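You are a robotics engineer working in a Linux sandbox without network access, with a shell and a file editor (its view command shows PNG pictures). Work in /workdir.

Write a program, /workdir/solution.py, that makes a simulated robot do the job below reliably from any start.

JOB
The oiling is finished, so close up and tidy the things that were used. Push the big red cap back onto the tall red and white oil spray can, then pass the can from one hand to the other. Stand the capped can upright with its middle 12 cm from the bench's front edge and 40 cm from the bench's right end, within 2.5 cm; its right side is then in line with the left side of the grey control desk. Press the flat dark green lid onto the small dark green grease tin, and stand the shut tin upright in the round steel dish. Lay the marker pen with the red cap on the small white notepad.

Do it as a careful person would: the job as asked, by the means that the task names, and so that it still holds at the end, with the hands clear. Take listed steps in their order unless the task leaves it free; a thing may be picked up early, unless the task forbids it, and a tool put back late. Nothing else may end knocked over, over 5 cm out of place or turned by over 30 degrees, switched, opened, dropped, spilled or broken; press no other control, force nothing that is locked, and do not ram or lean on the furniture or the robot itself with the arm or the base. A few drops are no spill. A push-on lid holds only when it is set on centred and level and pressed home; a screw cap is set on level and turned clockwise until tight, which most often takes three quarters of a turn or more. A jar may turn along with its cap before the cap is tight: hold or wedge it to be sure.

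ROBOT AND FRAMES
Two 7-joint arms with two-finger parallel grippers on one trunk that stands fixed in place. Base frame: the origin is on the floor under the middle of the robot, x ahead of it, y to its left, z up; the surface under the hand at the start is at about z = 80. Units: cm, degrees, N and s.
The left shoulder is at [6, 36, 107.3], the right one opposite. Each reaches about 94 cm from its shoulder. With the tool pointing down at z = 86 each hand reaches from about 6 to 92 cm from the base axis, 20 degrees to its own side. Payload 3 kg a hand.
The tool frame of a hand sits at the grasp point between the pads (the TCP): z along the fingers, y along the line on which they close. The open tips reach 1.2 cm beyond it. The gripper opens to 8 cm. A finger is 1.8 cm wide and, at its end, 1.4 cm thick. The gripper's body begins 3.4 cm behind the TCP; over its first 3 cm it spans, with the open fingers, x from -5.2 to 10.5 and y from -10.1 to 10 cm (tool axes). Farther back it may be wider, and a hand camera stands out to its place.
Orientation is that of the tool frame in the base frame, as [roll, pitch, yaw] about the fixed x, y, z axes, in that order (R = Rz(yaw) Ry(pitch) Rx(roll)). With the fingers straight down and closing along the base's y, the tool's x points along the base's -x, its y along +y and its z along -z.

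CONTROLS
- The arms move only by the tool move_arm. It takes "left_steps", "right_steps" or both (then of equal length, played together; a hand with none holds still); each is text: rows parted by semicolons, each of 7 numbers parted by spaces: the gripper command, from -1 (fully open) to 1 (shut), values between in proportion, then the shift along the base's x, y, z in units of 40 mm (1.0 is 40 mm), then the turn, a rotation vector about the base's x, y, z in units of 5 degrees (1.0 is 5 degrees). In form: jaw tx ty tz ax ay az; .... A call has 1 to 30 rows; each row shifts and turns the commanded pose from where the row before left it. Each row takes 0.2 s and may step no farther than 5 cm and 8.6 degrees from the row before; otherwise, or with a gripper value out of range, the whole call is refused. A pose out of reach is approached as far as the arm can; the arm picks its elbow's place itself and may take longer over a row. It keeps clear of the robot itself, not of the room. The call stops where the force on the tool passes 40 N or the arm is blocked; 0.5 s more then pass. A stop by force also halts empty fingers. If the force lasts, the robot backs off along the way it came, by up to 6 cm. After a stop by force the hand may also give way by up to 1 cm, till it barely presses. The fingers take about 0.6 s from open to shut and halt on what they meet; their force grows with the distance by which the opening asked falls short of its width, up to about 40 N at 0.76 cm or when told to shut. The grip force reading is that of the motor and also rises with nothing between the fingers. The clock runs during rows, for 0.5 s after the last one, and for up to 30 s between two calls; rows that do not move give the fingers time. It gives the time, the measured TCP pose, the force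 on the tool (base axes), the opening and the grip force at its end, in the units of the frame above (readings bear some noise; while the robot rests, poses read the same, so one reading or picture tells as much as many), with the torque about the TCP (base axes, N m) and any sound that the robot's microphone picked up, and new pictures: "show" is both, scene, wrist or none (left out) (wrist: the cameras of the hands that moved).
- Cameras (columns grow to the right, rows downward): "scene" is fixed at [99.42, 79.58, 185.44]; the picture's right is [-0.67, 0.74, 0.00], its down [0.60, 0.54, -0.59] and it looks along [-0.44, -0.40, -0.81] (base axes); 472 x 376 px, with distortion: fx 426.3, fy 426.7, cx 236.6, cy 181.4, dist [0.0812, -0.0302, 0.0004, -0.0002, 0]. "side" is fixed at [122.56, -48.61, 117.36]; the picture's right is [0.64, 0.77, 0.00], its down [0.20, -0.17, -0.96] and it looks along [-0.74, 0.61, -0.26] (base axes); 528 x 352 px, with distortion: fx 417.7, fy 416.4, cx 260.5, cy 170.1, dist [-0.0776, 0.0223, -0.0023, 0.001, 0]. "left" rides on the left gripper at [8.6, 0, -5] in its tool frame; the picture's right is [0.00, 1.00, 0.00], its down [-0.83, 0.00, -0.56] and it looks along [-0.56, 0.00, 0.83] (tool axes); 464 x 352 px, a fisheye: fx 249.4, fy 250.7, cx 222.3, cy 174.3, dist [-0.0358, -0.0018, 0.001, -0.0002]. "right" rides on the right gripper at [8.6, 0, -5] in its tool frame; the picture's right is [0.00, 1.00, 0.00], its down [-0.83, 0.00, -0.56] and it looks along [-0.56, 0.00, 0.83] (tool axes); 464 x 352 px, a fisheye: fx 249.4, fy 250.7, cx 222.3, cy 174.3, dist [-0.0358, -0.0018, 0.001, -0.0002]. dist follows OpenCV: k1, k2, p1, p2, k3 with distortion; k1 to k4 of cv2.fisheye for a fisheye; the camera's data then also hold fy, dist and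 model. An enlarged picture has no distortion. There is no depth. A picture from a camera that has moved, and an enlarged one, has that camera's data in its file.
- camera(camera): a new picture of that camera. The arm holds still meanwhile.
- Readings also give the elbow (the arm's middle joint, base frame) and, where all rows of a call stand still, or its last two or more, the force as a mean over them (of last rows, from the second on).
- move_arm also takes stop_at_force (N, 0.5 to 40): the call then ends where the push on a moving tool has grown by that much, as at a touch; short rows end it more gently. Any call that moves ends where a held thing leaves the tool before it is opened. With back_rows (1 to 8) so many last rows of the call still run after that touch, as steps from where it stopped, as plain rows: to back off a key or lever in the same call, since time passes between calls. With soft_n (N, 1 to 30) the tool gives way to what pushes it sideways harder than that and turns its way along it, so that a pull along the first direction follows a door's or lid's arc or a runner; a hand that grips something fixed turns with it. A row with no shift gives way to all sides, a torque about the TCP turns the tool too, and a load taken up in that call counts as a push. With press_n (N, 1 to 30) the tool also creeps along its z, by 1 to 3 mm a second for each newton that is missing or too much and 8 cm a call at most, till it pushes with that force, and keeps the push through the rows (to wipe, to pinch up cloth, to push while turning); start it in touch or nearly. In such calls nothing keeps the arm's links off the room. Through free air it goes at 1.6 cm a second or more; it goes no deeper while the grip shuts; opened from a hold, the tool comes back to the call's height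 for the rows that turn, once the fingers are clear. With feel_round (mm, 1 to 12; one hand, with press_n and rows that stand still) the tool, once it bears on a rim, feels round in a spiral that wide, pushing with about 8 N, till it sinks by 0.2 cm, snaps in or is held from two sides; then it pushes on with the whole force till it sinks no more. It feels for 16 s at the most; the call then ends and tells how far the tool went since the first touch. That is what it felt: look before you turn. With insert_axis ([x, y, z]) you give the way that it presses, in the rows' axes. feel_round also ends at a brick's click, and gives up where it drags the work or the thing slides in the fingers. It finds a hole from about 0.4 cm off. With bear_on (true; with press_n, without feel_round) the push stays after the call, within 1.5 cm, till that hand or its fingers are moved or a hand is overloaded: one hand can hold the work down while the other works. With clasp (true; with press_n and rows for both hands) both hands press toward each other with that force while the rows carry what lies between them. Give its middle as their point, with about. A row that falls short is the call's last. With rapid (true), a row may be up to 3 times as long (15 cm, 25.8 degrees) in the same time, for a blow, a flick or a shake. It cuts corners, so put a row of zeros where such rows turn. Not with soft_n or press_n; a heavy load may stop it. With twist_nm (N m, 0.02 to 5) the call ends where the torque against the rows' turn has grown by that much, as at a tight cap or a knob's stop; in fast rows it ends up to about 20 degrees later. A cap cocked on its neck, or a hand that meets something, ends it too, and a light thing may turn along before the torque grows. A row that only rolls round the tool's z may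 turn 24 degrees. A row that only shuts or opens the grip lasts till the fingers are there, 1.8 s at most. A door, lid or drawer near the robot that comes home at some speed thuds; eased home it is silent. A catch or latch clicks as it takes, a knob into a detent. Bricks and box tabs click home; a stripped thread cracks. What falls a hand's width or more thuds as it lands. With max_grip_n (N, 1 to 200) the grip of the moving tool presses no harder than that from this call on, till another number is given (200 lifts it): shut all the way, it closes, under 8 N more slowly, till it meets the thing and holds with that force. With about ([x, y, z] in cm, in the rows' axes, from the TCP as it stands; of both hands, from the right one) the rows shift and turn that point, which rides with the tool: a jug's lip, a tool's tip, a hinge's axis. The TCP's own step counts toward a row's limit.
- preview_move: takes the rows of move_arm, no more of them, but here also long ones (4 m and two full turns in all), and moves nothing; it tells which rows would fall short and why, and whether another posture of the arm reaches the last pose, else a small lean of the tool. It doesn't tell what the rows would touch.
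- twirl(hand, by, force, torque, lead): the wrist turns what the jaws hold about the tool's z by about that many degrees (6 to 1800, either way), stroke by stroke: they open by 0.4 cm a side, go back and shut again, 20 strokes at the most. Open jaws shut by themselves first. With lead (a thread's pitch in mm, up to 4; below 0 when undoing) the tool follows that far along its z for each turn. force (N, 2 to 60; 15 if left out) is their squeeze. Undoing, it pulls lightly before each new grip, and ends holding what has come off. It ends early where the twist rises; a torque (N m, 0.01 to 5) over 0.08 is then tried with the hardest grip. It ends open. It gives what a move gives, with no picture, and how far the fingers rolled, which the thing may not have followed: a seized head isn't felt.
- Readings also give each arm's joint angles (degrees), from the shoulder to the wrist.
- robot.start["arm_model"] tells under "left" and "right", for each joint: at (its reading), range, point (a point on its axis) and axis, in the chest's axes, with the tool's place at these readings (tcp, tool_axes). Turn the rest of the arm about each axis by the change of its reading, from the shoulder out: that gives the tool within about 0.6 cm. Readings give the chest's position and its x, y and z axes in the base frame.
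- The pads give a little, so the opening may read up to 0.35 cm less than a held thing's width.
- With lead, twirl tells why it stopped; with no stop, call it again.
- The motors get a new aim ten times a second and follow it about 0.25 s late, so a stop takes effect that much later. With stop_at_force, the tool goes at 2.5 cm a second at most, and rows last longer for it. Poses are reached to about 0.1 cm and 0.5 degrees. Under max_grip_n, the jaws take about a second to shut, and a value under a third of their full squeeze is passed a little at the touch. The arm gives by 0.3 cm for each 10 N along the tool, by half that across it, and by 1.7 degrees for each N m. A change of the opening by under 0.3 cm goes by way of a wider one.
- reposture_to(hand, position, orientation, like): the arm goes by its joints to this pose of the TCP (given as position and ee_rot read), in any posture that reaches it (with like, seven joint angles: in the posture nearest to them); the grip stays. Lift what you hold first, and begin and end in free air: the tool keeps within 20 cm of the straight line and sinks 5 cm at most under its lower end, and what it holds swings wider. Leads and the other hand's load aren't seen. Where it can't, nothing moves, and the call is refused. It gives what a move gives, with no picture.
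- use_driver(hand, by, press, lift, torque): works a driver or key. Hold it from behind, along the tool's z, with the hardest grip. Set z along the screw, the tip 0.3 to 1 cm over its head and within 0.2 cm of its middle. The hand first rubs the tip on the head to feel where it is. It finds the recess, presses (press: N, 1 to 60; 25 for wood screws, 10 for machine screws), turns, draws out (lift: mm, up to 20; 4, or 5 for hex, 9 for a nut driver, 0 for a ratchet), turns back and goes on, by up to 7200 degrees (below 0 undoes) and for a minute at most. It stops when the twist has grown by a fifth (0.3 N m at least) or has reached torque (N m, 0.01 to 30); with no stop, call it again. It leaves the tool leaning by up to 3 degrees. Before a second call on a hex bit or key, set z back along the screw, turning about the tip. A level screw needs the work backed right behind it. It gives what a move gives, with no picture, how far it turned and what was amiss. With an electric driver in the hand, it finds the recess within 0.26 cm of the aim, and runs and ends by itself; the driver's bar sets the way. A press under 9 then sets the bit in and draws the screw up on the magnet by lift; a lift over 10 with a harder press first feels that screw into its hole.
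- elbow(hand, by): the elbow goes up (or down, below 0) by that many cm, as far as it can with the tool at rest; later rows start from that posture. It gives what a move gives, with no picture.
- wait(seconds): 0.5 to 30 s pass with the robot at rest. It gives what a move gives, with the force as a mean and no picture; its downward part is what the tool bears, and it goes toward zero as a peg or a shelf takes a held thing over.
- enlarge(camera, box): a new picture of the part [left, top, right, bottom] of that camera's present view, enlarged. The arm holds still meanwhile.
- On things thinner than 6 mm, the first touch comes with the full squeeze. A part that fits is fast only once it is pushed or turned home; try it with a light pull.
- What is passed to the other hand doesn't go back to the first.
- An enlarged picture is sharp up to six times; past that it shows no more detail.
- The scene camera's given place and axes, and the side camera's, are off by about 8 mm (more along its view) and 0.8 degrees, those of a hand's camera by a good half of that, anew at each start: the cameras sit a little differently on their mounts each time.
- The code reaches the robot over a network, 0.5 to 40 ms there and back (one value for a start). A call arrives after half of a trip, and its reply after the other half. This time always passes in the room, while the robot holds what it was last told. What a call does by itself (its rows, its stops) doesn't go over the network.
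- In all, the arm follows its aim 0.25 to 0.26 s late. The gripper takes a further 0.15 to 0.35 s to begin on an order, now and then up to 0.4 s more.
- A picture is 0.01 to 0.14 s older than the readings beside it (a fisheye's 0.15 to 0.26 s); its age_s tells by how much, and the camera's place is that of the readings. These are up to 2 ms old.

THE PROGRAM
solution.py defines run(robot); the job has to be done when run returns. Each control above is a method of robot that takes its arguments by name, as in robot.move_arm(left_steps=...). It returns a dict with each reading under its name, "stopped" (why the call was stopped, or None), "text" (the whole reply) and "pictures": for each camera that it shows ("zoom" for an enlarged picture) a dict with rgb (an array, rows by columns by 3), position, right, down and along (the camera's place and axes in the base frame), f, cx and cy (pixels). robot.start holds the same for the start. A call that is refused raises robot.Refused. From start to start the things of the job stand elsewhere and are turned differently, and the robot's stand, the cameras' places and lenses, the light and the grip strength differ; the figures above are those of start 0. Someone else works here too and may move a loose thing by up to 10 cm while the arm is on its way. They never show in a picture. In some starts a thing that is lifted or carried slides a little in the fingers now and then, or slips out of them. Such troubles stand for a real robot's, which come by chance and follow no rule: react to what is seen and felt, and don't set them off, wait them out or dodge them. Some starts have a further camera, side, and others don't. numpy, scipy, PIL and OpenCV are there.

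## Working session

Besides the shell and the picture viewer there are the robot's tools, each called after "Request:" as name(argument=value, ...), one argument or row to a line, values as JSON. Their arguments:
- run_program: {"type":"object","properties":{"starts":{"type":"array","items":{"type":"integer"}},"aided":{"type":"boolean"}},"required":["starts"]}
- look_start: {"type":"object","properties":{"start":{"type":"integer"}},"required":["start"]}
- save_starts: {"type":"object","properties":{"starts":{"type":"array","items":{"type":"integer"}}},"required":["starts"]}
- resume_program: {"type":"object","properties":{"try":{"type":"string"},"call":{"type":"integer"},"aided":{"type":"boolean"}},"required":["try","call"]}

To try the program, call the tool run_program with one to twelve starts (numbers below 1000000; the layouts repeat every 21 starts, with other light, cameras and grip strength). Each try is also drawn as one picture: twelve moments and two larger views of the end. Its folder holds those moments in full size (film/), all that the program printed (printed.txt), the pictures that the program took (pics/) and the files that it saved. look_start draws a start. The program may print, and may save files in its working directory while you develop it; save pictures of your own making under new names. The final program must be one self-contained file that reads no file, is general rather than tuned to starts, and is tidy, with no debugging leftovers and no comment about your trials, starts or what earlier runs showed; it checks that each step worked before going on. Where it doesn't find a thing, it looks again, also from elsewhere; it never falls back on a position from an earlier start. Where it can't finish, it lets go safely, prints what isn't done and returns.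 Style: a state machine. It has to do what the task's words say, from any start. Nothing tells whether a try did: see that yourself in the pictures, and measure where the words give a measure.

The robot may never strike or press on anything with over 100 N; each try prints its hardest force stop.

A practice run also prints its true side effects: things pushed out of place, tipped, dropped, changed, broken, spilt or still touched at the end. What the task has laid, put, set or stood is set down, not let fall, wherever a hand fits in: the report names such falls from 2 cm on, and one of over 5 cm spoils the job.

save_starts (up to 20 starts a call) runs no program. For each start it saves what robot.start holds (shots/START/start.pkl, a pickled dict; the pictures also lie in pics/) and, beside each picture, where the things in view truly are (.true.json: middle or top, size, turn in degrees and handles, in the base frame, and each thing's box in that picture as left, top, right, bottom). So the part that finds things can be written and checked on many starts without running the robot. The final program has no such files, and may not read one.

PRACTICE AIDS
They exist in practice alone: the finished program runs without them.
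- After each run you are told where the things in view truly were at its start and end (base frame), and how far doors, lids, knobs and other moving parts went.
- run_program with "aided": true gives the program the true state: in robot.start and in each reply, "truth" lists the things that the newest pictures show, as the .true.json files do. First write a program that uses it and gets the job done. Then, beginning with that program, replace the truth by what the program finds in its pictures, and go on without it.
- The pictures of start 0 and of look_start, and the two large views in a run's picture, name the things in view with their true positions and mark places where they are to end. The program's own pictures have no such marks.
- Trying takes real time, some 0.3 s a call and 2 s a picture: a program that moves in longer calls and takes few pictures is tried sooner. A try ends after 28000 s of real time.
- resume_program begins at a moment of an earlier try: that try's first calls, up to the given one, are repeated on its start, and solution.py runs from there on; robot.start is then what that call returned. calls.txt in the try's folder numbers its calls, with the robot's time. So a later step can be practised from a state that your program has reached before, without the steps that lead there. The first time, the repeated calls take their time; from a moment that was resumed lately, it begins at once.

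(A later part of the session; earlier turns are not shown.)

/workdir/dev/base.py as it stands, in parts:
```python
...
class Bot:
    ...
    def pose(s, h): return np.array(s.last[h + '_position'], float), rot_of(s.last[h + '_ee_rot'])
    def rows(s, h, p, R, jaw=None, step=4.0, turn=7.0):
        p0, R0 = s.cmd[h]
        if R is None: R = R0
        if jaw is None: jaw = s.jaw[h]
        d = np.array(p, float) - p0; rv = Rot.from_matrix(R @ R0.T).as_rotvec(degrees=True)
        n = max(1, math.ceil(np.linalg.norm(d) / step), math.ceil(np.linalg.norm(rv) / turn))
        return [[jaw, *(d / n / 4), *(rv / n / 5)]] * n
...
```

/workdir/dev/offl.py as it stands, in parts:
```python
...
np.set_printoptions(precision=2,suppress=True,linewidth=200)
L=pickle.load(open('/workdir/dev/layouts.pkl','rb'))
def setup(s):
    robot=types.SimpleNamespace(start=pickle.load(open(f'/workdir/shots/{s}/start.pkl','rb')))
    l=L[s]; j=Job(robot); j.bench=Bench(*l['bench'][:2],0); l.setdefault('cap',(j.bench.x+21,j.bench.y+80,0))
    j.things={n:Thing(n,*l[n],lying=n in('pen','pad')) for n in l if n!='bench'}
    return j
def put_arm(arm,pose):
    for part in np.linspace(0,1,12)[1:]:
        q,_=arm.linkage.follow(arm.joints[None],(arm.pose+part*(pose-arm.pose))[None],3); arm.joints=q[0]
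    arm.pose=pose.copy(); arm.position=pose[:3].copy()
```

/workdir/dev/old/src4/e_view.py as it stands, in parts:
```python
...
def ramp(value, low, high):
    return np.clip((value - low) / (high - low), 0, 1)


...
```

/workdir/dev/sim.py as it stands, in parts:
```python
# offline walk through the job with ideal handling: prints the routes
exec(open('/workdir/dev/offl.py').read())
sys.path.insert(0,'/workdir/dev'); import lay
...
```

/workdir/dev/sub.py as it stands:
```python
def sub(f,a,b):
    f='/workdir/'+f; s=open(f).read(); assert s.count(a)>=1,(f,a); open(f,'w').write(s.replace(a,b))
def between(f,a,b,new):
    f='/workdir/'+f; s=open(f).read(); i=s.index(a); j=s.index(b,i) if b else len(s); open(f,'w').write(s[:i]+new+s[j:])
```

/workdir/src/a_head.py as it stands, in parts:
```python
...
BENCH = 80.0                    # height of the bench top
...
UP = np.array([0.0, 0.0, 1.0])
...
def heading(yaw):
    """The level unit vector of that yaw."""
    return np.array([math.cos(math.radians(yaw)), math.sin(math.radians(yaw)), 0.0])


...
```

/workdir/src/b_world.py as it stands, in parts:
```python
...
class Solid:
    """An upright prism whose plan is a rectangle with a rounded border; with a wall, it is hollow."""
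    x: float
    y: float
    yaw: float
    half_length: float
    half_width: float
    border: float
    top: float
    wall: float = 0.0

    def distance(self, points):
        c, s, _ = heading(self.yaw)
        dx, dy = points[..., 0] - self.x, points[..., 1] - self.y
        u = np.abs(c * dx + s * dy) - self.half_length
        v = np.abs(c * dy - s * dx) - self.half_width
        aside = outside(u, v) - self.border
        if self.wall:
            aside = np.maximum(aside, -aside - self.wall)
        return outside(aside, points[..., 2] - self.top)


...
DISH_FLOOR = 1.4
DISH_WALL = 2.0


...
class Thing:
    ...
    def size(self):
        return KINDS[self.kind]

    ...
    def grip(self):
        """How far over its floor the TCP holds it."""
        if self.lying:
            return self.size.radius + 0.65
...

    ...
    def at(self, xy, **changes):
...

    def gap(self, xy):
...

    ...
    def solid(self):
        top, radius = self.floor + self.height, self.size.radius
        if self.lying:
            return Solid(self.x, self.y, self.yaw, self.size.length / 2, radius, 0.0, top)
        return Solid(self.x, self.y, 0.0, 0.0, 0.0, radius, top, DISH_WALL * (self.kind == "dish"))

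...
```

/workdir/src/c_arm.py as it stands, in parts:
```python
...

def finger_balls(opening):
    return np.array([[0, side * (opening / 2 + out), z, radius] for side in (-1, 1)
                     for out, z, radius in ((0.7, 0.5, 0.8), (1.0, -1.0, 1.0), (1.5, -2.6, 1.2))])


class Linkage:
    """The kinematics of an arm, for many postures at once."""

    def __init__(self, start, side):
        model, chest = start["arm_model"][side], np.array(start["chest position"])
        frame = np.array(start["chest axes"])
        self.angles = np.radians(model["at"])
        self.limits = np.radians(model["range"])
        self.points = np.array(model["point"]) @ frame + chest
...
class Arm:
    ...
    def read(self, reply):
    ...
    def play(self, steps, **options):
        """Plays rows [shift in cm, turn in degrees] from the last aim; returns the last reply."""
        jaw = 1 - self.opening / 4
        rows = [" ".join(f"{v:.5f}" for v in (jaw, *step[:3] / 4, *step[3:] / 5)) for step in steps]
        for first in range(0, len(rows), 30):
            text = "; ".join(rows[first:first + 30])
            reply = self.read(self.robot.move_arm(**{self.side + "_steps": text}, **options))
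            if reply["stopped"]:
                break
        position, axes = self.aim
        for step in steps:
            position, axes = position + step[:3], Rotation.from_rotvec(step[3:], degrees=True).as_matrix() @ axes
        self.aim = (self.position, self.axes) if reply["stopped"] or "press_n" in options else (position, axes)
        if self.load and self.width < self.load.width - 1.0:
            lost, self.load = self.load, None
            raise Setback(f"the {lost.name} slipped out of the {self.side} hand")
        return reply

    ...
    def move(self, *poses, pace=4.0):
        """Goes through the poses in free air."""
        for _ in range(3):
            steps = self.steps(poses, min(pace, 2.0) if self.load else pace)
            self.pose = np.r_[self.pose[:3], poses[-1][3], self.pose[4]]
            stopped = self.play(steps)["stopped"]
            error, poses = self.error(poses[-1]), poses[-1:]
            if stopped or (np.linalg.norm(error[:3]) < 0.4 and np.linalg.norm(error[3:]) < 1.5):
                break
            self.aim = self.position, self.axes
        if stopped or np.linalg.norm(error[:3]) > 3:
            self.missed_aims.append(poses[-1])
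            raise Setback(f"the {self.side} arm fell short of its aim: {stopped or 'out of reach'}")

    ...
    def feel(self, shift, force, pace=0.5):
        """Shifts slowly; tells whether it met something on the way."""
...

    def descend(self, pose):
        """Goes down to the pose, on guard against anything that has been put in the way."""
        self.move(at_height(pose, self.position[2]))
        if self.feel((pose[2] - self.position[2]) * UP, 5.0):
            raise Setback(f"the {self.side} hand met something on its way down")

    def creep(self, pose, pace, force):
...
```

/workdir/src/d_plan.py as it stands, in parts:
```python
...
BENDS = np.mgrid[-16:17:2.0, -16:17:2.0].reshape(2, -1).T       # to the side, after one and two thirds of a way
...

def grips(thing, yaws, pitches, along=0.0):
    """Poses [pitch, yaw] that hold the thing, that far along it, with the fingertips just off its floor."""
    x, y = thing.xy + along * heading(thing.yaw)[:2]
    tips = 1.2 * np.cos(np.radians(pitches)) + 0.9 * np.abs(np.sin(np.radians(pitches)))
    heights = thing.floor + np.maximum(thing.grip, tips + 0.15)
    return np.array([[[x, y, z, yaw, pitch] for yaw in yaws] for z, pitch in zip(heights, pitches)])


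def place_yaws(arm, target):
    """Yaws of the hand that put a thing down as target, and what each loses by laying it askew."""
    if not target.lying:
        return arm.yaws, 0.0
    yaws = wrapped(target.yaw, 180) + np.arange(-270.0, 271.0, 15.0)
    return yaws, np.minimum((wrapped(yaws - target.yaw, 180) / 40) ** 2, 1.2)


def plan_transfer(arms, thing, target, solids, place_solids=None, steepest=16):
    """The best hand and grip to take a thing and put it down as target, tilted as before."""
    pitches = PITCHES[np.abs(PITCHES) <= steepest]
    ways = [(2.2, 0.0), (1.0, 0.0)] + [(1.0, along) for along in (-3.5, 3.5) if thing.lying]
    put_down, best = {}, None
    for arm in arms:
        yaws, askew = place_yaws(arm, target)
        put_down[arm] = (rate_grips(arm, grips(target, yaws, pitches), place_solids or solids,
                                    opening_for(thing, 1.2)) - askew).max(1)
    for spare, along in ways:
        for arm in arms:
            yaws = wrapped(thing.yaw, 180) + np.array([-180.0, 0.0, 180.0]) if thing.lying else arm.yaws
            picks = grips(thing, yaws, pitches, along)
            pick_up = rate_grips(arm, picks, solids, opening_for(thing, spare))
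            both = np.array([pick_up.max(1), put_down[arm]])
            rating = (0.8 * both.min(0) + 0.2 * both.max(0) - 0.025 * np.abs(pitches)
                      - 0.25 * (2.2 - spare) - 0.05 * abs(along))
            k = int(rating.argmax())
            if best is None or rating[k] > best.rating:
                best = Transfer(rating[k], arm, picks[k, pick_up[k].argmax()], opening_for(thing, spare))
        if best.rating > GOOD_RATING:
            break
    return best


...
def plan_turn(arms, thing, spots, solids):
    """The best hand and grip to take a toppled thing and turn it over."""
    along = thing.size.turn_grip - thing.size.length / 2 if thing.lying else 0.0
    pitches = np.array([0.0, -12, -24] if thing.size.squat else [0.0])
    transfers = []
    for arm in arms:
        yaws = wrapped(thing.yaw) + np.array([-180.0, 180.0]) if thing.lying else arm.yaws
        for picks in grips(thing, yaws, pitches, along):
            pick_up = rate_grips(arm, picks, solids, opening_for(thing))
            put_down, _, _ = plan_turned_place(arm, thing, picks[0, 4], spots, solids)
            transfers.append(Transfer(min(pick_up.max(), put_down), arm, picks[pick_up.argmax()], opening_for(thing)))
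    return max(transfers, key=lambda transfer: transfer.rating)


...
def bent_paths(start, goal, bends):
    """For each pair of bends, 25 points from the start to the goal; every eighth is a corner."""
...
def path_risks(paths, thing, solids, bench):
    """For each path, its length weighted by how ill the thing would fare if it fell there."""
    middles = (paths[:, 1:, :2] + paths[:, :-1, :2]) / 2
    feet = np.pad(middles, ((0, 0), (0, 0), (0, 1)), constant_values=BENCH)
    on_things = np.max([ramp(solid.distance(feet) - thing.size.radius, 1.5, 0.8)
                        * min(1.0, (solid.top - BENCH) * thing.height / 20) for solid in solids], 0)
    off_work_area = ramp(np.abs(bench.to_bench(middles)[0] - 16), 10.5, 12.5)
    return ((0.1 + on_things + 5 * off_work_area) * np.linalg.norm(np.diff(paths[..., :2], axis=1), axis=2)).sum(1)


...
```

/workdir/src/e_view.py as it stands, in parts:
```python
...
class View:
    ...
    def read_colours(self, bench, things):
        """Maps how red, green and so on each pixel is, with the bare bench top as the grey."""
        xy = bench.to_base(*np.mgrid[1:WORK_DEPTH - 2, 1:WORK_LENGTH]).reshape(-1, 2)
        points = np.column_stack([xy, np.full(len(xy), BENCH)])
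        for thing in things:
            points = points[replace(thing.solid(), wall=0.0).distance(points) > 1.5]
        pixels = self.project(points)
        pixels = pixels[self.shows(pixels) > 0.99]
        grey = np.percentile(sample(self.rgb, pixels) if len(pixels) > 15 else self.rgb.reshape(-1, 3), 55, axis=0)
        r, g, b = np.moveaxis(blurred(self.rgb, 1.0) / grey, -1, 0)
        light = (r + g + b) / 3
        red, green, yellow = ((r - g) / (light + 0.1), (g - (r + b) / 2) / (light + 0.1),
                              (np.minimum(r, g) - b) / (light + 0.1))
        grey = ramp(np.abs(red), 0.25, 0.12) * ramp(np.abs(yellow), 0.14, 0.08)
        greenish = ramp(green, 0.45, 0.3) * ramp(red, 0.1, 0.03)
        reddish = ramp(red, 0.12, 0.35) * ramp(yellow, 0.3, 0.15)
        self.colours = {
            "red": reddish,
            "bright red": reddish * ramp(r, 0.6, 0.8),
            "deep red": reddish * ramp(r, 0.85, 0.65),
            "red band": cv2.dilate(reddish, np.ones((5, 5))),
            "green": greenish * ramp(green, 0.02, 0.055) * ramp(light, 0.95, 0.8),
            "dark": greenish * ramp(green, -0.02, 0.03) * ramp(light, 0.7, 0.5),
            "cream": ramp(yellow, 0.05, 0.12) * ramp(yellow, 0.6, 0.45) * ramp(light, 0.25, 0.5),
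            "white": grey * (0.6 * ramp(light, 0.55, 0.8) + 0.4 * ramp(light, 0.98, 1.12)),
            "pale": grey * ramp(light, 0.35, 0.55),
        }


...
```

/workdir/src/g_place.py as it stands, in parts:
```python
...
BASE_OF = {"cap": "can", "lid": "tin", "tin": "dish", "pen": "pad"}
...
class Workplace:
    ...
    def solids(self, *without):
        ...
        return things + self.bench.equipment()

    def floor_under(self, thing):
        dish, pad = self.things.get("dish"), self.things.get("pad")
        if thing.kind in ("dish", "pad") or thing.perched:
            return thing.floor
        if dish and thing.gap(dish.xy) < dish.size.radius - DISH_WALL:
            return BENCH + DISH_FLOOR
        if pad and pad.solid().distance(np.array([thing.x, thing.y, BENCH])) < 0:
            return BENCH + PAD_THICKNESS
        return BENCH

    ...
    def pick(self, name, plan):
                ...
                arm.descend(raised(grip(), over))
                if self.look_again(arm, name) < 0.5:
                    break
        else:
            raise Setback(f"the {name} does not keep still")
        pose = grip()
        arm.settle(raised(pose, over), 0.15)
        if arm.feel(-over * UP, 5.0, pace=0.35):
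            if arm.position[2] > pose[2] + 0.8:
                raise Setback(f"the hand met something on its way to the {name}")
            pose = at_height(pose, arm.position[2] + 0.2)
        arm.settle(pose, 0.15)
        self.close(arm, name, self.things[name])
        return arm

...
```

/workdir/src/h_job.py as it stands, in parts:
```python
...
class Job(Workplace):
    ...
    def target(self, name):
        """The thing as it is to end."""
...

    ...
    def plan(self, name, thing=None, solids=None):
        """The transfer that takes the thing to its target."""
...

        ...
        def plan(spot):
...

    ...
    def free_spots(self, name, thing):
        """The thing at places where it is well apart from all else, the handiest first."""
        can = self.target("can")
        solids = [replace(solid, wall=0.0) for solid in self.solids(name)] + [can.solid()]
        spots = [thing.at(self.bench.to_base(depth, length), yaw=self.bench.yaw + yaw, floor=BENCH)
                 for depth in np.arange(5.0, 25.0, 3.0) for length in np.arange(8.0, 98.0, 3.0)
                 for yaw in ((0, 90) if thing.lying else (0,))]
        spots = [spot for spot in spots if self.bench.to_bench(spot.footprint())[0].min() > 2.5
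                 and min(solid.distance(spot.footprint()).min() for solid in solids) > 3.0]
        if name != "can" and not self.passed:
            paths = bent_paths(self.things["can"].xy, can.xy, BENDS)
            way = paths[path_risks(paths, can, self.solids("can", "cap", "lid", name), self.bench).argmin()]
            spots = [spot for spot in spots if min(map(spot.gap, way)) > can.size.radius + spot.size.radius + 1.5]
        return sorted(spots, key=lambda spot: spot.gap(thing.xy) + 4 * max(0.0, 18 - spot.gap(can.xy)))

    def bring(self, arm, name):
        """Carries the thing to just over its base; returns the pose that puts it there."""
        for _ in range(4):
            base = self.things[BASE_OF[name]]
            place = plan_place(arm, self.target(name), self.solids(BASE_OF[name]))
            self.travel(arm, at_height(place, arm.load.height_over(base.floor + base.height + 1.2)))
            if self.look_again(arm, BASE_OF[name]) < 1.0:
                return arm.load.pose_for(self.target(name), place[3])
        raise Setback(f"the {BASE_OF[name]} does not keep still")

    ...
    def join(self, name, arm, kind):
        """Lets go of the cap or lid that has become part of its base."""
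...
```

```bash
cd /workdir && cat > /tmp/e11.py <<'EOF'
import sys; sys.path.insert(0,'/workdir/dev')
from sub import *
# yaw unwrapping
sub('src/c_arm.py','''            self.pose = np.r_[self.pose[:3], poses[-1][3], self.pose[4]]
''','')
sub('src/c_arm.py','''        for first in range(0, len(rows), 30):
            text = "; ".join(rows[first:first + 30])
''','''        for first in range(0, len(rows), 24):           # under half a turn a call, so that the yaw can be followed
            text = "; ".join(rows[first:first + 24])
''')
# flared wall
sub('src/b_world.py','''with a wall, it is hollow."""''','''a hollow one is a bowl."""''')
sub('src/b_world.py','''    wall: float = 0.0
''','''    hollow: bool = False
''')
sub('src/b_world.py','''        if self.wall:
            aside = np.maximum(aside, -aside - self.wall)
''','''        if self.hollow:
            aside = np.maximum(aside, -aside - 0.3 - DISH_FLARE * np.maximum(self.top - points[..., 2], 0))
''')
sub('src/b_world.py','''DISH_WALL = 2.0
''','''DISH_FLARE = 0.43               # how its wall leans outward
''')
sub('src/b_world.py','''DISH_WALL * (self.kind == "dish"))''','''self.kind == "dish")''')
sub('src/e_view.py','wall=0.0','hollow=False')
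sub('src/h_job.py','wall=0.0','hollow=False')
sub('src/g_place.py','dish.size.radius - DISH_WALL','0.75 * dish.size.radius')
# fingers on their way in
between('src/c_arm.py','def finger_balls','class Linkage','''def finger_balls(opening):
    """The fingers, and their tips once more where they are about to grip."""
    return np.array([[0, side * (opening / 2 + out), z, radius] for side in (-1, 1)
                     for out, z, radius in ((0.7, 0.5, 0.8), (1.0, -1.0, 1.0), (1.5, -2.6, 1.2), (0.0, 0.5, 0.6))])


''')
between('src/d_plan.py','def grips','def place_yaws','''def grips(thing, yaws, pitches, ahead=0.0):
    """Poses [pitch, yaw] that hold the thing, that far ahead of its middle, with the fingertips just off its floor."""
    tips = 1.2 * np.cos(np.radians(pitches)) + 0.9 * np.abs(np.sin(np.radians(pitches)))
    heights = thing.floor + np.maximum(thing.grip, tips + 0.15)
    return np.array([[[*(thing.xy + ahead * heading(yaw)[:2]), z, yaw, pitch] for yaw in yaws]
                     for z, pitch in zip(heights, pitches)])


''')
sub('src/d_plan.py','''    ways = [(2.2, 0.0), (1.0, 0.0)] + [(1.0, along) for along in (-3.5, 3.5) if thing.lying]
''','''    off_centre = 3.5 if thing.lying else 0.5
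    ways = [(2.2, 0.0), (1.0, 0.0), (1.0, off_centre), (1.0, -off_centre)]
''')
sub('src/d_plan.py','for spare, along in ways:','for spare, ahead in ways:')
sub('src/d_plan.py','picks = grips(thing, yaws, pitches, along)','picks = grips(thing, yaws, pitches, ahead)')
sub('src/d_plan.py','- 0.05 * abs(along))','- 0.2 * bool(ahead))')
sub('src/d_plan.py','''    along = thing.size.turn_grip - thing.size.length / 2 if thing.lying else 0.0
''','''    ahead = thing.size.length / 2 - thing.size.turn_grip if thing.lying else 0.0
''')
sub('src/d_plan.py','for picks in grips(thing, yaws, pitches, along):','for picks in grips(thing, yaws, pitches, ahead):')
# what was met is avoided next time
sub('src/c_arm.py','''        if self.feel((pose[2] - self.position[2]) * UP, 5.0):
''','''        if self.feel((pose[2] - self.position[2]) * UP, 5.0):
            self.missed_aims.append(pose)
''')
sub('src/g_place.py','''            if arm.position[2] > pose[2] + 0.8:
''','''            if arm.position[2] > pose[2] + min(0.8, planned.height / 2):
                arm.missed_aims.append(pose)
''')
# risks of a way
sub('src/d_plan.py','''    on_things = np.max([ramp(solid.distance(feet) - thing.size.radius, 1.5, 0.8)
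                        * min(1.0, (solid.top - BENCH) * thing.height / 20) for solid in solids], 0)
''','''    on_things = np.max([ramp(replace(solid, hollow=False).distance(feet) - thing.size.radius, 1.5, 0.8)
                        * min(1.0, (solid.top - BENCH) * max(thing.height, 4) / 20) for solid in solids], 0)
''')
between('src/h_job.py','''        if name != "can" and not self.passed:''','    def bring','''        if name != "can" and not self.passed:
            paths = bent_paths(self.things["can"].xy, can.xy, BENDS)
            ways = [paths[path_risks(paths, can, self.solids("can", "cap", "lid", name), self.bench).argmin()]]
            if name != "cap" and "cap" in self.things:
                ways.append(np.linspace(self.things["cap"].xy, self.things["can"].xy, 9))
            spots = [spot for spot in spots if min(map(spot.gap, np.vstack(ways))) > spot.size.radius + 5.0]

        def risk(start, goal, solids):
            return path_risks(bent_paths(start.xy, goal.xy, BENDS[::7]), thing, solids, self.bench).min()

        later = self.solids(name, BASE_OF.get(name), "can", "cap") + [replace(can.solid(), border=7.0)] * (name != "can")
        return sorted(spots, key=lambda spot: 8 * risk(thing, spot, self.solids(name))
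                      + 3 * risk(spot, self.target(name), later) + 4 * max(0.0, 18 - spot.gap(can.xy)))

''')
EOF
python3 /tmp/e11.py; cat > /tmp/t.py <<'EOF'
exec(open('/workdir/dev/offl.py').read())
j=setup(16); T=j.things
for a in j.arms: put_arm(a,a.home)
for d in (0,2.5,3.1,3.7):
  for ang in (-57,20,100,180):
    T['lid']=T['lid'].at(T['dish'].xy+d*heading(ang)[:2],floor=81.4)
    t=plan_transfer(j.arms,T['lid'],T['lid'].at((60,30),floor=80),j.solids('lid'),None,26); p=j.plan('lid')
    print(d,ang,'%.2f'%t.rating,t.pick,t.opening,'r %.1f'%T['dish'].gap(t.pick),'| %.2f'%p.rating,p.pick,p.opening)
t0=time.time(); j=setup(16); S=j.free_spots('lid',j.things['lid']); print(time.time()-t0,len(S),[s.xy for s in S[:5]])
EOF
python3 /tmp/t.py
```

```text
0 -57 1.12 [ 62.5   15.3   82.78 -30.     0.  ] 6.9 r 0.0 | 1.12 [ 62.5   15.3   82.78 -30.     0.  ] 6.9
0 20 1.12 [ 62.5   15.3   82.78 -30.     0.  ] 6.9 r 0.0 | 1.12 [ 62.5   15.3   82.78 -30.     0.  ] 6.9
0 100 1.12 [ 62.5   15.3   82.78 -30.     0.  ] 6.9 r 0.0 | 1.12 [ 62.5   15.3   82.78 -30.     0.  ] 6.9
0 180 1.12 [ 62.5   15.3   82.78 -30.     0.  ] 6.9 r 0.0 | 1.12 [ 62.5   15.3   82.78 -30.     0.  ] 6.9
2.5 -57 0.72 [ 63.86  13.2   82.78 -60.     0.  ] 6.9 r 2.5 | 0.72 [ 63.86  13.2   82.78 -60.     0.  ] 6.9
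2.5 20 0.66 [64.85 16.16 82.78 15.    0.  ] 6.9 r 2.5 | 0.66 [64.85 16.16 82.78 15.    0.  ] 6.9
2.5 100 0.65 [ 62.07  17.76  82.78 -75.     0.  ] 6.9 r 2.5 | 0.65 [ 62.07  17.76  82.78 -75.     0.  ] 6.9
2.5 180 0.82 [60.   15.3  82.78 -0.    0.  ] 6.9 r 2.5 | 0.82 [60.   15.3  82.78 -0.    0.  ] 6.9
3.1 -57 0.54 [ 63.94  13.13  82.78 -60.     0.  ] 5.7 r 2.6 | 0.54 [ 63.94  13.13  82.78 -60.     0.  ] 5.7
3.1 20 0.49 [64.93 16.23 82.78 15.    0.  ] 5.7 r 2.6 | 0.49 [64.93 16.23 82.78 15.    0.  ] 5.7
3.1 100 0.48 [ 62.09  17.87  82.78 -75.     0.  ] 5.7 r 2.6 | 0.48 [ 62.09  17.87  82.78 -75.     0.  ] 5.7
3.1 180 0.62 [59.4  15.3  82.78 -0.    0.  ] 5.7 r 3.1 | 0.63 [59.4  15.3  82.78 -0.    0.  ] 5.7
3.7 -57 0.25 [ 64.27  12.63  82.78 -60.     0.  ] 5.7 r 3.2 | 0.25 [ 64.27  12.63  82.78 -60.     0.  ] 5.7
3.7 20 0.17 [65.49 16.44 82.78 15.    0.  ] 5.7 r 3.2 | 0.17 [65.49 16.44 82.78 15.    0.  ] 5.7
3.7 100 0.16 [ 61.99  18.46  82.78 -75.     0.  ] 5.7 r 3.2 | 0.16 [ 61.99  18.46  82.78 -75.     0.  ] 5.7
3.7 180 0.37 [59.3  15.3  82.78 -0.    0.  ] 5.7 r 3.2 | 0.37 [59.3  15.3  82.78 -0.    0.  ] 5.7
0.4519338607788086 60 [array([ 65., -34.]), array([ 68., -31.]), array([ 71., -31.]), array([ 71., -34.]), array([ 71., -37.])]
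```

```bash
cd /workdir && ls && wc -l src/*.py && cat build.sh && ls runs | tail -20
```

```text
build.sh
dev
pics
runs
shots
solution.py
src
start0
   58 src/a_head.py
  164 src/b_world.py
  226 src/c_arm.py
  241 src/d_plan.py
  143 src/e_view.py
  224 src/f_find.py
  246 src/g_place.py
  338 src/h_job.py
 1640 total
#!/bin/bash
cd /workdir; cat src/*.py $1 > solution.py; python3 -c "import ast;ast.parse(open('solution.py').read())"
025_start11
025_start4
026_start1
026_start10
026_start11
026_start4
026_start6
026_start9
027_start1
027_start10
027_start11
027_start4
027_start6
027_start9
028_start1
028_start12
028_start16
028_start18
028_start3
028_start7
```

```bash
cd /workdir && cat src/a_head.py src/b_world.py src/c_arm.py
```

```text
"""Caps the oil can, passes it on and stands it; shuts the grease tin and
stands it in the dish; lays the marker pen on the notepad.

Lengths are in cm, angles in degrees, forces in N.  A pose of a hand is
[x, y, z, yaw, pitch]: at yaw 0 and pitch 0 the fingers point down and close
along the base's y; pitch turns the hand about the closing line, which thus
always stays level.
"""
import math
from dataclasses import dataclass, replace

import cv2
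import numpy as np
from scipy.spatial.transform import Rotation

BENCH = 80.0                    # height of the bench top
CAN_PLACE = (12.0, 40.0)        # from the bench's front edge and right end
WORK_DEPTH = 28.0               # the equipment begins this far from the front edge
WORK_LENGTH = 105.0
UP = np.array([0.0, 0.0, 1.0])
CAMERA_PLACE = np.array([8.6, 0.0, -5.03])      # in the tool frame
CAMERA_LOOK = np.array([-0.562, 0.0, 0.827])


class Setback(Exception):
    """A step did not work; the job goes on from a new look at the bench."""


def heading(yaw):
    """The level unit vector of that yaw."""
    return np.array([math.cos(math.radians(yaw)), math.sin(math.radians(yaw)), 0.0])


def wrapped(angle, period=360.0):
    return (angle + period / 2) % period - period / 2


def unit(v):
    return v / (np.linalg.norm(v, axis=-1, keepdims=True) + 1e-12)


def ramp(value, low, high):
    return np.clip((value - low) / (high - low), 0, 1)


def tool_axes(poses):
    turn = Rotation.from_euler("yz", np.asarray(poses)[..., [4, 3]], degrees=True)
    return turn.as_matrix() @ np.diag([-1.0, 1.0, -1.0])


def raised(pose, by):
    return pose + [0.0, 0.0, by, 0.0, 0.0]


def at_height(pose, z):
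    return raised(pose, z - pose[2])


# --------------------------------------------------------------- the things

@dataclass(frozen=True)
class Solid:
    """An upright prism whose plan is a rectangle with a rounded border; a hollow one is a bowl."""
    x: float
    y: float
    yaw: float
    half_length: float
    half_width: float
    border: float
    top: float
    hollow: bool = False

    def distance(self, points):
        c, s, _ = heading(self.yaw)
        dx, dy = points[..., 0] - self.x, points[..., 1] - self.y
        u = np.abs(c * dx + s * dy) - self.half_length
        v = np.abs(c * dy - s * dx) - self.half_width
        aside = outside(u, v) - self.border
        if self.hollow:
            aside = np.maximum(aside, -aside - 0.3 - DISH_FLARE * np.maximum(self.top - points[..., 2], 0))
        return outside(aside, points[..., 2] - self.top)


def outside(a, b):
    """Signed distance from the quadrant a < 0, b < 0."""
    return np.hypot(np.maximum(a, 0), np.maximum(b, 0)) + np.minimum(np.maximum(a, b), 0)


@dataclass(frozen=True)
class Kind:
    radius: float
    length: float               # along its axis
    grip: float = 0.0           # how far over its foot it is picked up when it stands upright

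    @property
    def squat(self):
        return self.length < 4 * self.radius

    @property
    def turn_grip(self):
        """How far from its foot it is held to be stood up."""
        return self.length - 1.0 if self.squat else 9.5


KINDS = {
    "can": Kind(3.3, 16.2), "capped can": Kind(3.3, 17.6, 15.2), "cap": Kind(3.3, 4.55, 2.1),
    "tin": Kind(2.25, 5.0, 2.6), "shut tin": Kind(2.35, 5.25, 4.8), "lid": Kind(2.35, 0.9, 1.38),
    "pen": Kind(0.9, 13.5), "dish": Kind(7.5, 4.2), "pad": Kind(3.8, 12.7),
}
PAD_THICKNESS = 0.8
DISH_FLOOR = 1.4
DISH_FLARE = 0.43               # how its wall leans outward


@dataclass(frozen=True)
class Thing:
    """Where a thing is: its middle, what it rests on, and how it is turned.  Lying, its top points along yaw."""
    kind: str
    x: float
    y: float
    yaw: float = 0.0
    lying: bool = False
    upturned: bool = False
    floor: float = BENCH

    @property
    def size(self):
        return KINDS[self.kind]

    @property
    def xy(self):
        return np.array([self.x, self.y])

    @property
    def height(self):
        if self.kind == "pad":
            return PAD_THICKNESS
        return 2 * self.size.radius if self.lying else self.size.length

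    @property
    def grip(self):
        """How far over its floor the TCP holds it."""
        if self.lying:
            return self.size.radius + 0.65
        return self.size.length - 1.2 if self.upturned else self.size.grip

    @property
    def toppled(self):
        return self.upturned or (self.lying and self.kind not in ("pen", "pad"))

    @property
    def perched(self):
        """Whether it is a cap or lid that rests on its base."""
        return self.kind in ("cap", "lid") and self.floor > BENCH + 3

    def at(self, xy, **changes):
        return replace(self, x=float(xy[0]), y=float(xy[1]), **changes)

    def gap(self, xy):
        return float(np.linalg.norm(self.xy - np.asarray(xy)[:2]))

    def is_like(self, other):
        """Whether it rests as the other does, and about there."""
        return (self.lying, self.upturned) == (other.lying, other.upturned) and self.gap(other.xy) < 1.2

    def turn_from(self, other):
        """By how much it lies turned against the other, whichever way round."""
        return wrapped(self.yaw - other.yaw, 180) if self.lying else 0.0

    def pointing_as(self, known):
        """The ends of a squat thing look alike, so one that still lies there is taken to point as it did."""
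        if self.size.squat and self.lying and known.lying and self.gap(known.xy) < 4:
            return replace(self, yaw=known.yaw + self.turn_from(known))
        return self

    def solid(self):
        top, radius = self.floor + self.height, self.size.radius
        if self.lying:
            return Solid(self.x, self.y, self.yaw, self.size.length / 2, radius, 0.0, top)
        return Solid(self.x, self.y, 0.0, 0.0, 0.0, radius, top, self.kind == "dish")

    def footprint(self, margin=0.0):
        """Points round its foot."""
        solid = self.solid()
        along, across = heading(solid.yaw), heading(solid.yaw + 90)
        turn = np.linspace(0, 2 * np.pi, 24, endpoint=False)[:, None]
        c, s = np.cos(turn), np.sin(turn)
        u = np.clip(1.42 * c, -1, 1) * solid.half_length + c * (solid.border + margin)
        v = np.clip(1.42 * s, -1, 1) * solid.half_width + s * (solid.border + margin)
        return np.array([self.x, self.y, self.floor]) + u * along + v * across

    def hull(self, margin):
        foot = self.footprint(margin)
        return np.vstack([foot - margin * UP, foot + (self.height + margin) * UP])


@dataclass(frozen=True)
class Bench:
    """The front right corner of the bench, and the way that leads inward from its front edge."""
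    x: float
    y: float
    yaw: float

    def to_base(self, depth, length):
        return (np.array([self.x, self.y]) + np.multiply.outer(depth, heading(self.yaw)[:2])
                + np.multiply.outer(length, heading(self.yaw + 90)[:2]))

    def to_bench(self, xy):
        offset = np.asarray(xy)[..., :2] - [self.x, self.y]
        return offset @ heading(self.yaw)[:2], offset @ heading(self.yaw + 90)[:2]

    def block(self, depths, lengths, height):
        x, y = self.to_base(np.mean(depths), np.mean(lengths))
        return Solid(x, y, self.yaw, np.ptp(depths) / 2, np.ptp(lengths) / 2, 0.0, BENCH + height)

    def equipment(self):
        """Bounds of the trays, terminals, cables and machines behind the work area."""
        return [self.block((29.5, 80), (-5, 45), 3.3), self.block((31, 80), (45, 160), 5.2),
                self.block((33, 80), (66, 86), 8.5), self.block((37, 80), (34, 160), 8.0),
                self.block((42, 80), (-5, 160), 34.0)]


# ----------------------------------------------------------------- the arms

def box_points(xs, ys, zs, step=2.2):
    """Points on the faces of a box, as balls [x, y, z, radius] of no size."""
    ticks = [np.linspace(a, b, math.ceil((b - a) / step) + 1) for a, b in (xs, ys, zs)]
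    grid = np.stack(np.meshgrid(*ticks), -1).reshape(-1, 3)
    on_face = ((grid == grid.min(0)) | (grid == grid.max(0))).any(1)
    return np.pad(grid[on_face], ((0, 0), (0, 1)))


HAND_BALLS = np.vstack([
    box_points((-3.2, 3.2), (-10.1, 10.1), (-9.0, -3.4), 2.9),
    box_points((-5.2, -4.2), (-4.0, 4.0), (-9.0, -3.6), 2.9),
    box_points((5.0, 10.5), (-2.5, 2.5), (-8.0, -3.6), 2.9),
    [[0, 0, -back, 5.0] for back in (12, 16, 20, 23)],
    [[-4.6, side, -13, 2.6] for side in (-4.6, 4.6)],
])


def finger_balls(opening):
    """The fingers, and their tips once more where they are about to grip."""
    return np.array([[0, side * (opening / 2 + out), z, radius] for side in (-1, 1)
                     for out, z, radius in ((0.7, 0.5, 0.8), (1.0, -1.0, 1.0), (1.5, -2.6, 1.2), (0.0, 0.5, 0.6))])


class Linkage:
    """The kinematics of an arm, for many postures at once."""

    def __init__(self, start, side):
        model, chest = start["arm_model"][side], np.array(start["chest position"])
        frame = np.array(start["chest axes"])
        self.angles = np.radians(model["at"])
        self.limits = np.radians(model["range"])
        self.points = np.array(model["point"]) @ frame + chest
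        self.axes = unit(np.array(model["axis"]) @ frame)
        self.tcp = np.array(model["tcp"]) @ frame + chest
        self.tool = (np.array(model["tool_axes"]) @ frame).T

    def forward(self, joints):
        turn, shift = np.tile(np.eye(3), (len(joints), 1, 1)), np.zeros((len(joints), 3))
        points, axes = [], []
        for point, axis, angle in zip(self.points, self.axes, (joints - self.angles).T):
            points.append(turn @ point + shift)
            axes.append(turn @ axis)
            turn = turn @ Rotation.from_rotvec(angle[:, None] * axis).as_matrix()
            shift = points[-1] - turn @ point
        return turn @ self.tcp + shift, turn @ self.tool, np.stack(points, 1), np.stack(axes, 1)

    def follow(self, joints, poses, rounds):
        """Joint angles that come nearer to the poses, and by how many cm they still miss."""
        wanted = tool_axes(poses)
        for left in range(rounds, -1, -1):
            tcp, tool, points, axes = self.forward(joints)
            twist = Rotation.from_matrix(wanted @ tool.transpose(0, 2, 1)).as_rotvec()
            error = np.hstack([(poses[:, :3] - tcp) / 30, twist])
            if not left:
                return joints, 30 * np.linalg.norm(error, axis=1)
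            effect = np.concatenate([np.cross(axes, tcp[:, None] - points) / 30, axes], 2)
            damped = effect.transpose(0, 2, 1) @ effect + 1e-3 * np.eye(6)
            step = (effect @ np.linalg.solve(damped, error[..., None]))[..., 0]
            step /= np.maximum(1, np.abs(step).max(1, keepdims=True) / 0.6)
            joints = np.clip(joints + step, *self.limits.T)

    def slack(self, joints):
        """Degrees left to the nearest joint stop, or to a stretched elbow."""
        to_stop = np.minimum(joints - self.limits[:, 0], self.limits[:, 1] - joints).min(1)
        return np.minimum(np.degrees(to_stop), np.degrees(joints[:, 3]) - 36)

    def forearm_balls(self, joints):
        _, _, points, axes = self.forward(joints)
        elbow, wrist, hinge = points[:, 3], points[:, 5], axes[:, 5]
        back = unit(elbow - wrist)
        centres = [wrist, wrist + 7 * hinge, wrist - 2.5 * hinge, wrist + 7 * hinge + 8 * back,
                   wrist + 4 * hinge + 16 * back, wrist + 24 * back]
        return np.stack(centres, 1), np.array([5.8, 5.8, 5.3, 4.5, 5.0, 6.0])


class Arm:
    """One arm: where it is, what it would clear, and how it moves."""

    def __init__(self, robot, side):
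        self.robot, self.side = robot, side
        self.outward = 1.0 if side == "left" else -1.0
        self.linkage = Linkage(robot.start, side)
        self.yaws = -self.outward * np.arange(-90.0, 226.0, 15.0)
        self.home = np.array([42.0, self.outward * 46, BENCH + 30, 0.0, 0.0])
        self.camera_shift = np.zeros(3)
        self.opening = 8.0
        self.load = None
        self.snapped = False
        self.missed_aims = []
        self.pose = np.zeros(5)
        self.read(robot.start)
        self.aim = self.position, self.axes

    def read(self, reply):
        self.position = np.array(reply[self.side + "_position"], float)
        self.axes = Rotation.from_euler("xyz", reply[self.side + "_ee_rot"], degrees=True).as_matrix()
        self.joints = np.radians(reply[self.side + "_joint angles"])
        self.width = reply[self.side + "_gripper_width"]
        self.force = np.array(reply.get(self.side + "_mean force", reply[self.side + "_wrist_force"]))
        self.snapped |= "snap" in str(reply.get("heard"))
        yaw = math.degrees(math.atan2(-self.axes[0, 1], self.axes[1, 1]))
        pitch = math.degrees(math.atan2(self.axes[2, 0], -self.axes[2, 2]))
        self.pose = np.r_[self.position, self.pose[3] + wrapped(yaw - self.pose[3]), pitch]
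        return reply

    def survey(self, poses, solids, opening=8.0, load=None):
        """For poses of any shape: the room round the arm, and its joints' slack.  A load needs half the room."""
        flat = poses.reshape(-1, 5)
        joints = np.tile(self.joints, (len(flat), 1))
        for part in (0.2, 0.4, 0.6, 0.8):
            joints, _ = self.linkage.follow(joints, self.pose + part * (flat - self.pose), 1)
        joints, miss = self.linkage.follow(joints, flat, 5)
        slack = np.where(miss < 0.3, self.linkage.slack(joints), -20 - miss)

        def in_base(points):
            return flat[:, None, :3] + points @ tool_axes(flat).transpose(0, 2, 1)

        balls = np.vstack([HAND_BALLS, finger_balls(opening)])
        forearm, forearm_radii = self.linkage.forearm_balls(joints)
        centres, radii = np.hstack([forearm, in_base(balls[:, :3])]), np.r_[forearm_radii, balls[:, 3]]
        body = len(forearm_radii) + len(HAND_BALLS)
        rooms = [(centres[:, :body, 2] - radii[:body]).min(1) - BENCH]
        rooms += [(solid.distance(centres) - radii).min(1) for solid in solids]
        if load:
            foot = in_base(load.foot())
            rooms += [2 * solid.distance(foot).min(1) for solid in solids]
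        return np.min(rooms, 0).reshape(poses.shape[:-1]), slack.reshape(poses.shape[:-1])

    def play(self, steps, **options):
        """Plays rows [shift in cm, turn in degrees] from the last aim; returns the last reply."""
        jaw = 1 - self.opening / 4
        rows = [" ".join(f"{v:.5f}" for v in (jaw, *step[:3] / 4, *step[3:] / 5)) for step in steps]
        for first in range(0, len(rows), 24):           # under half a turn a call, so that the yaw can be followed
            text = "; ".join(rows[first:first + 24])
            reply = self.read(self.robot.move_arm(**{self.side + "_steps": text}, **options))
            if reply["stopped"]:
                break
        position, axes = self.aim
        for step in steps:
            position, axes = position + step[:3], Rotation.from_rotvec(step[3:], degrees=True).as_matrix() @ axes
        self.aim = (self.position, self.axes) if reply["stopped"] or "press_n" in options else (position, axes)
        if self.load and self.width < self.load.width - 1.0:
            lost, self.load = self.load, None
            raise Setback(f"the {lost.name} slipped out of the {self.side} hand")
        return reply

    def rest(self, rows, **options):
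        return self.play(np.zeros((rows, 6)), **options)

    def halt(self):
        self.rest(1)
        self.aim = self.position, self.axes

    def steps(self, poses, pace):
        """Rows that lead straight from pose to pose, with a halt at each corner."""
        steps, before, axes = [], np.r_[self.aim[0], self.pose[3:]], self.aim[1]
        lean = Rotation.from_matrix(tool_axes(before) @ axes.T).as_rotvec(degrees=True)
        if np.linalg.norm(lean) > 1.5:
            count = math.ceil(np.linalg.norm(lean) / 7.0)
            steps, axes = [np.r_[0, 0, 0, lean / count]] * count + [np.zeros(6)], tool_axes(before)
        for pose in poses:
            change = pose - before
            if steps and np.abs(change).max() < 0.05:
                continue
            count = math.ceil(max(np.linalg.norm(change[:3]) / pace, np.linalg.norm(change[3:]) / 7.0, 1))
            for after in tool_axes(np.linspace(before, pose, count + 1)[1:]):
                steps.append(np.r_[change[:3] / count, Rotation.from_matrix(after @ axes.T).as_rotvec(degrees=True)])
                axes = after
            steps.append(np.zeros(6))
            before = pose
        return np.array(steps[:-1])

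    def error(self, pose):
        turn = Rotation.from_matrix(tool_axes(pose) @ self.axes.T).as_rotvec(degrees=True)
        return np.r_[pose[:3] - self.position, turn]

    def move(self, *poses, pace=4.0):
        """Goes through the poses in free air."""
        for _ in range(3):
            steps = self.steps(poses, min(pace, 2.0) if self.load else pace)
            stopped = self.play(steps)["stopped"]
            error, poses = self.error(poses[-1]), poses[-1:]
            if stopped or (np.linalg.norm(error[:3]) < 0.4 and np.linalg.norm(error[3:]) < 1.5):
                break
            self.aim = self.position, self.axes
        if stopped or np.linalg.norm(error[:3]) > 3:
            self.missed_aims.append(poses[-1])
            raise Setback(f"the {self.side} arm fell short of its aim: {stopped or 'out of reach'}")

    def settle(self, pose, within):
        """Takes out the little by which the arm stays off its aim."""
        for _ in range(4):
            error = self.error(pose)
            if np.linalg.norm(error[:3]) < within and np.linalg.norm(error[3:]) < 0.7:
                break
            self.play([0.7 * error])

    def feel(self, shift, force, pace=0.5):
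        """Shifts slowly; tells whether it met something on the way."""
        count = max(1, math.ceil(np.linalg.norm(shift) / pace))
        return bool(self.play(np.tile(np.r_[shift / count, 0, 0, 0], (count, 1)), stop_at_force=force)["stopped"])

    def descend(self, pose):
        """Goes down to the pose, on guard against anything that has been put in the way."""
        self.move(at_height(pose, self.position[2]))
        if self.feel((pose[2] - self.position[2]) * UP, 5.0):
            self.missed_aims.append(pose)
            raise Setback(f"the {self.side} hand met something on its way down")

    def creep(self, pose, pace, force):
        """Sinks to the pose in short steps, steering onto the plumb line through it, till it meets that force."""
        self.rest(2)
        idle = self.force[2]
        for _ in range(math.ceil((self.position[2] - pose[2]) / pace) + 3):
            error = self.error(pose)
            if self.force[2] > idle + force or error[2] > -0.1:
                break
            self.play([np.r_[0.8 * error[:2], -pace, 0, 0, 0]])

    def set_opening(self, opening):
        self.opening = opening
        self.rest(1)
```

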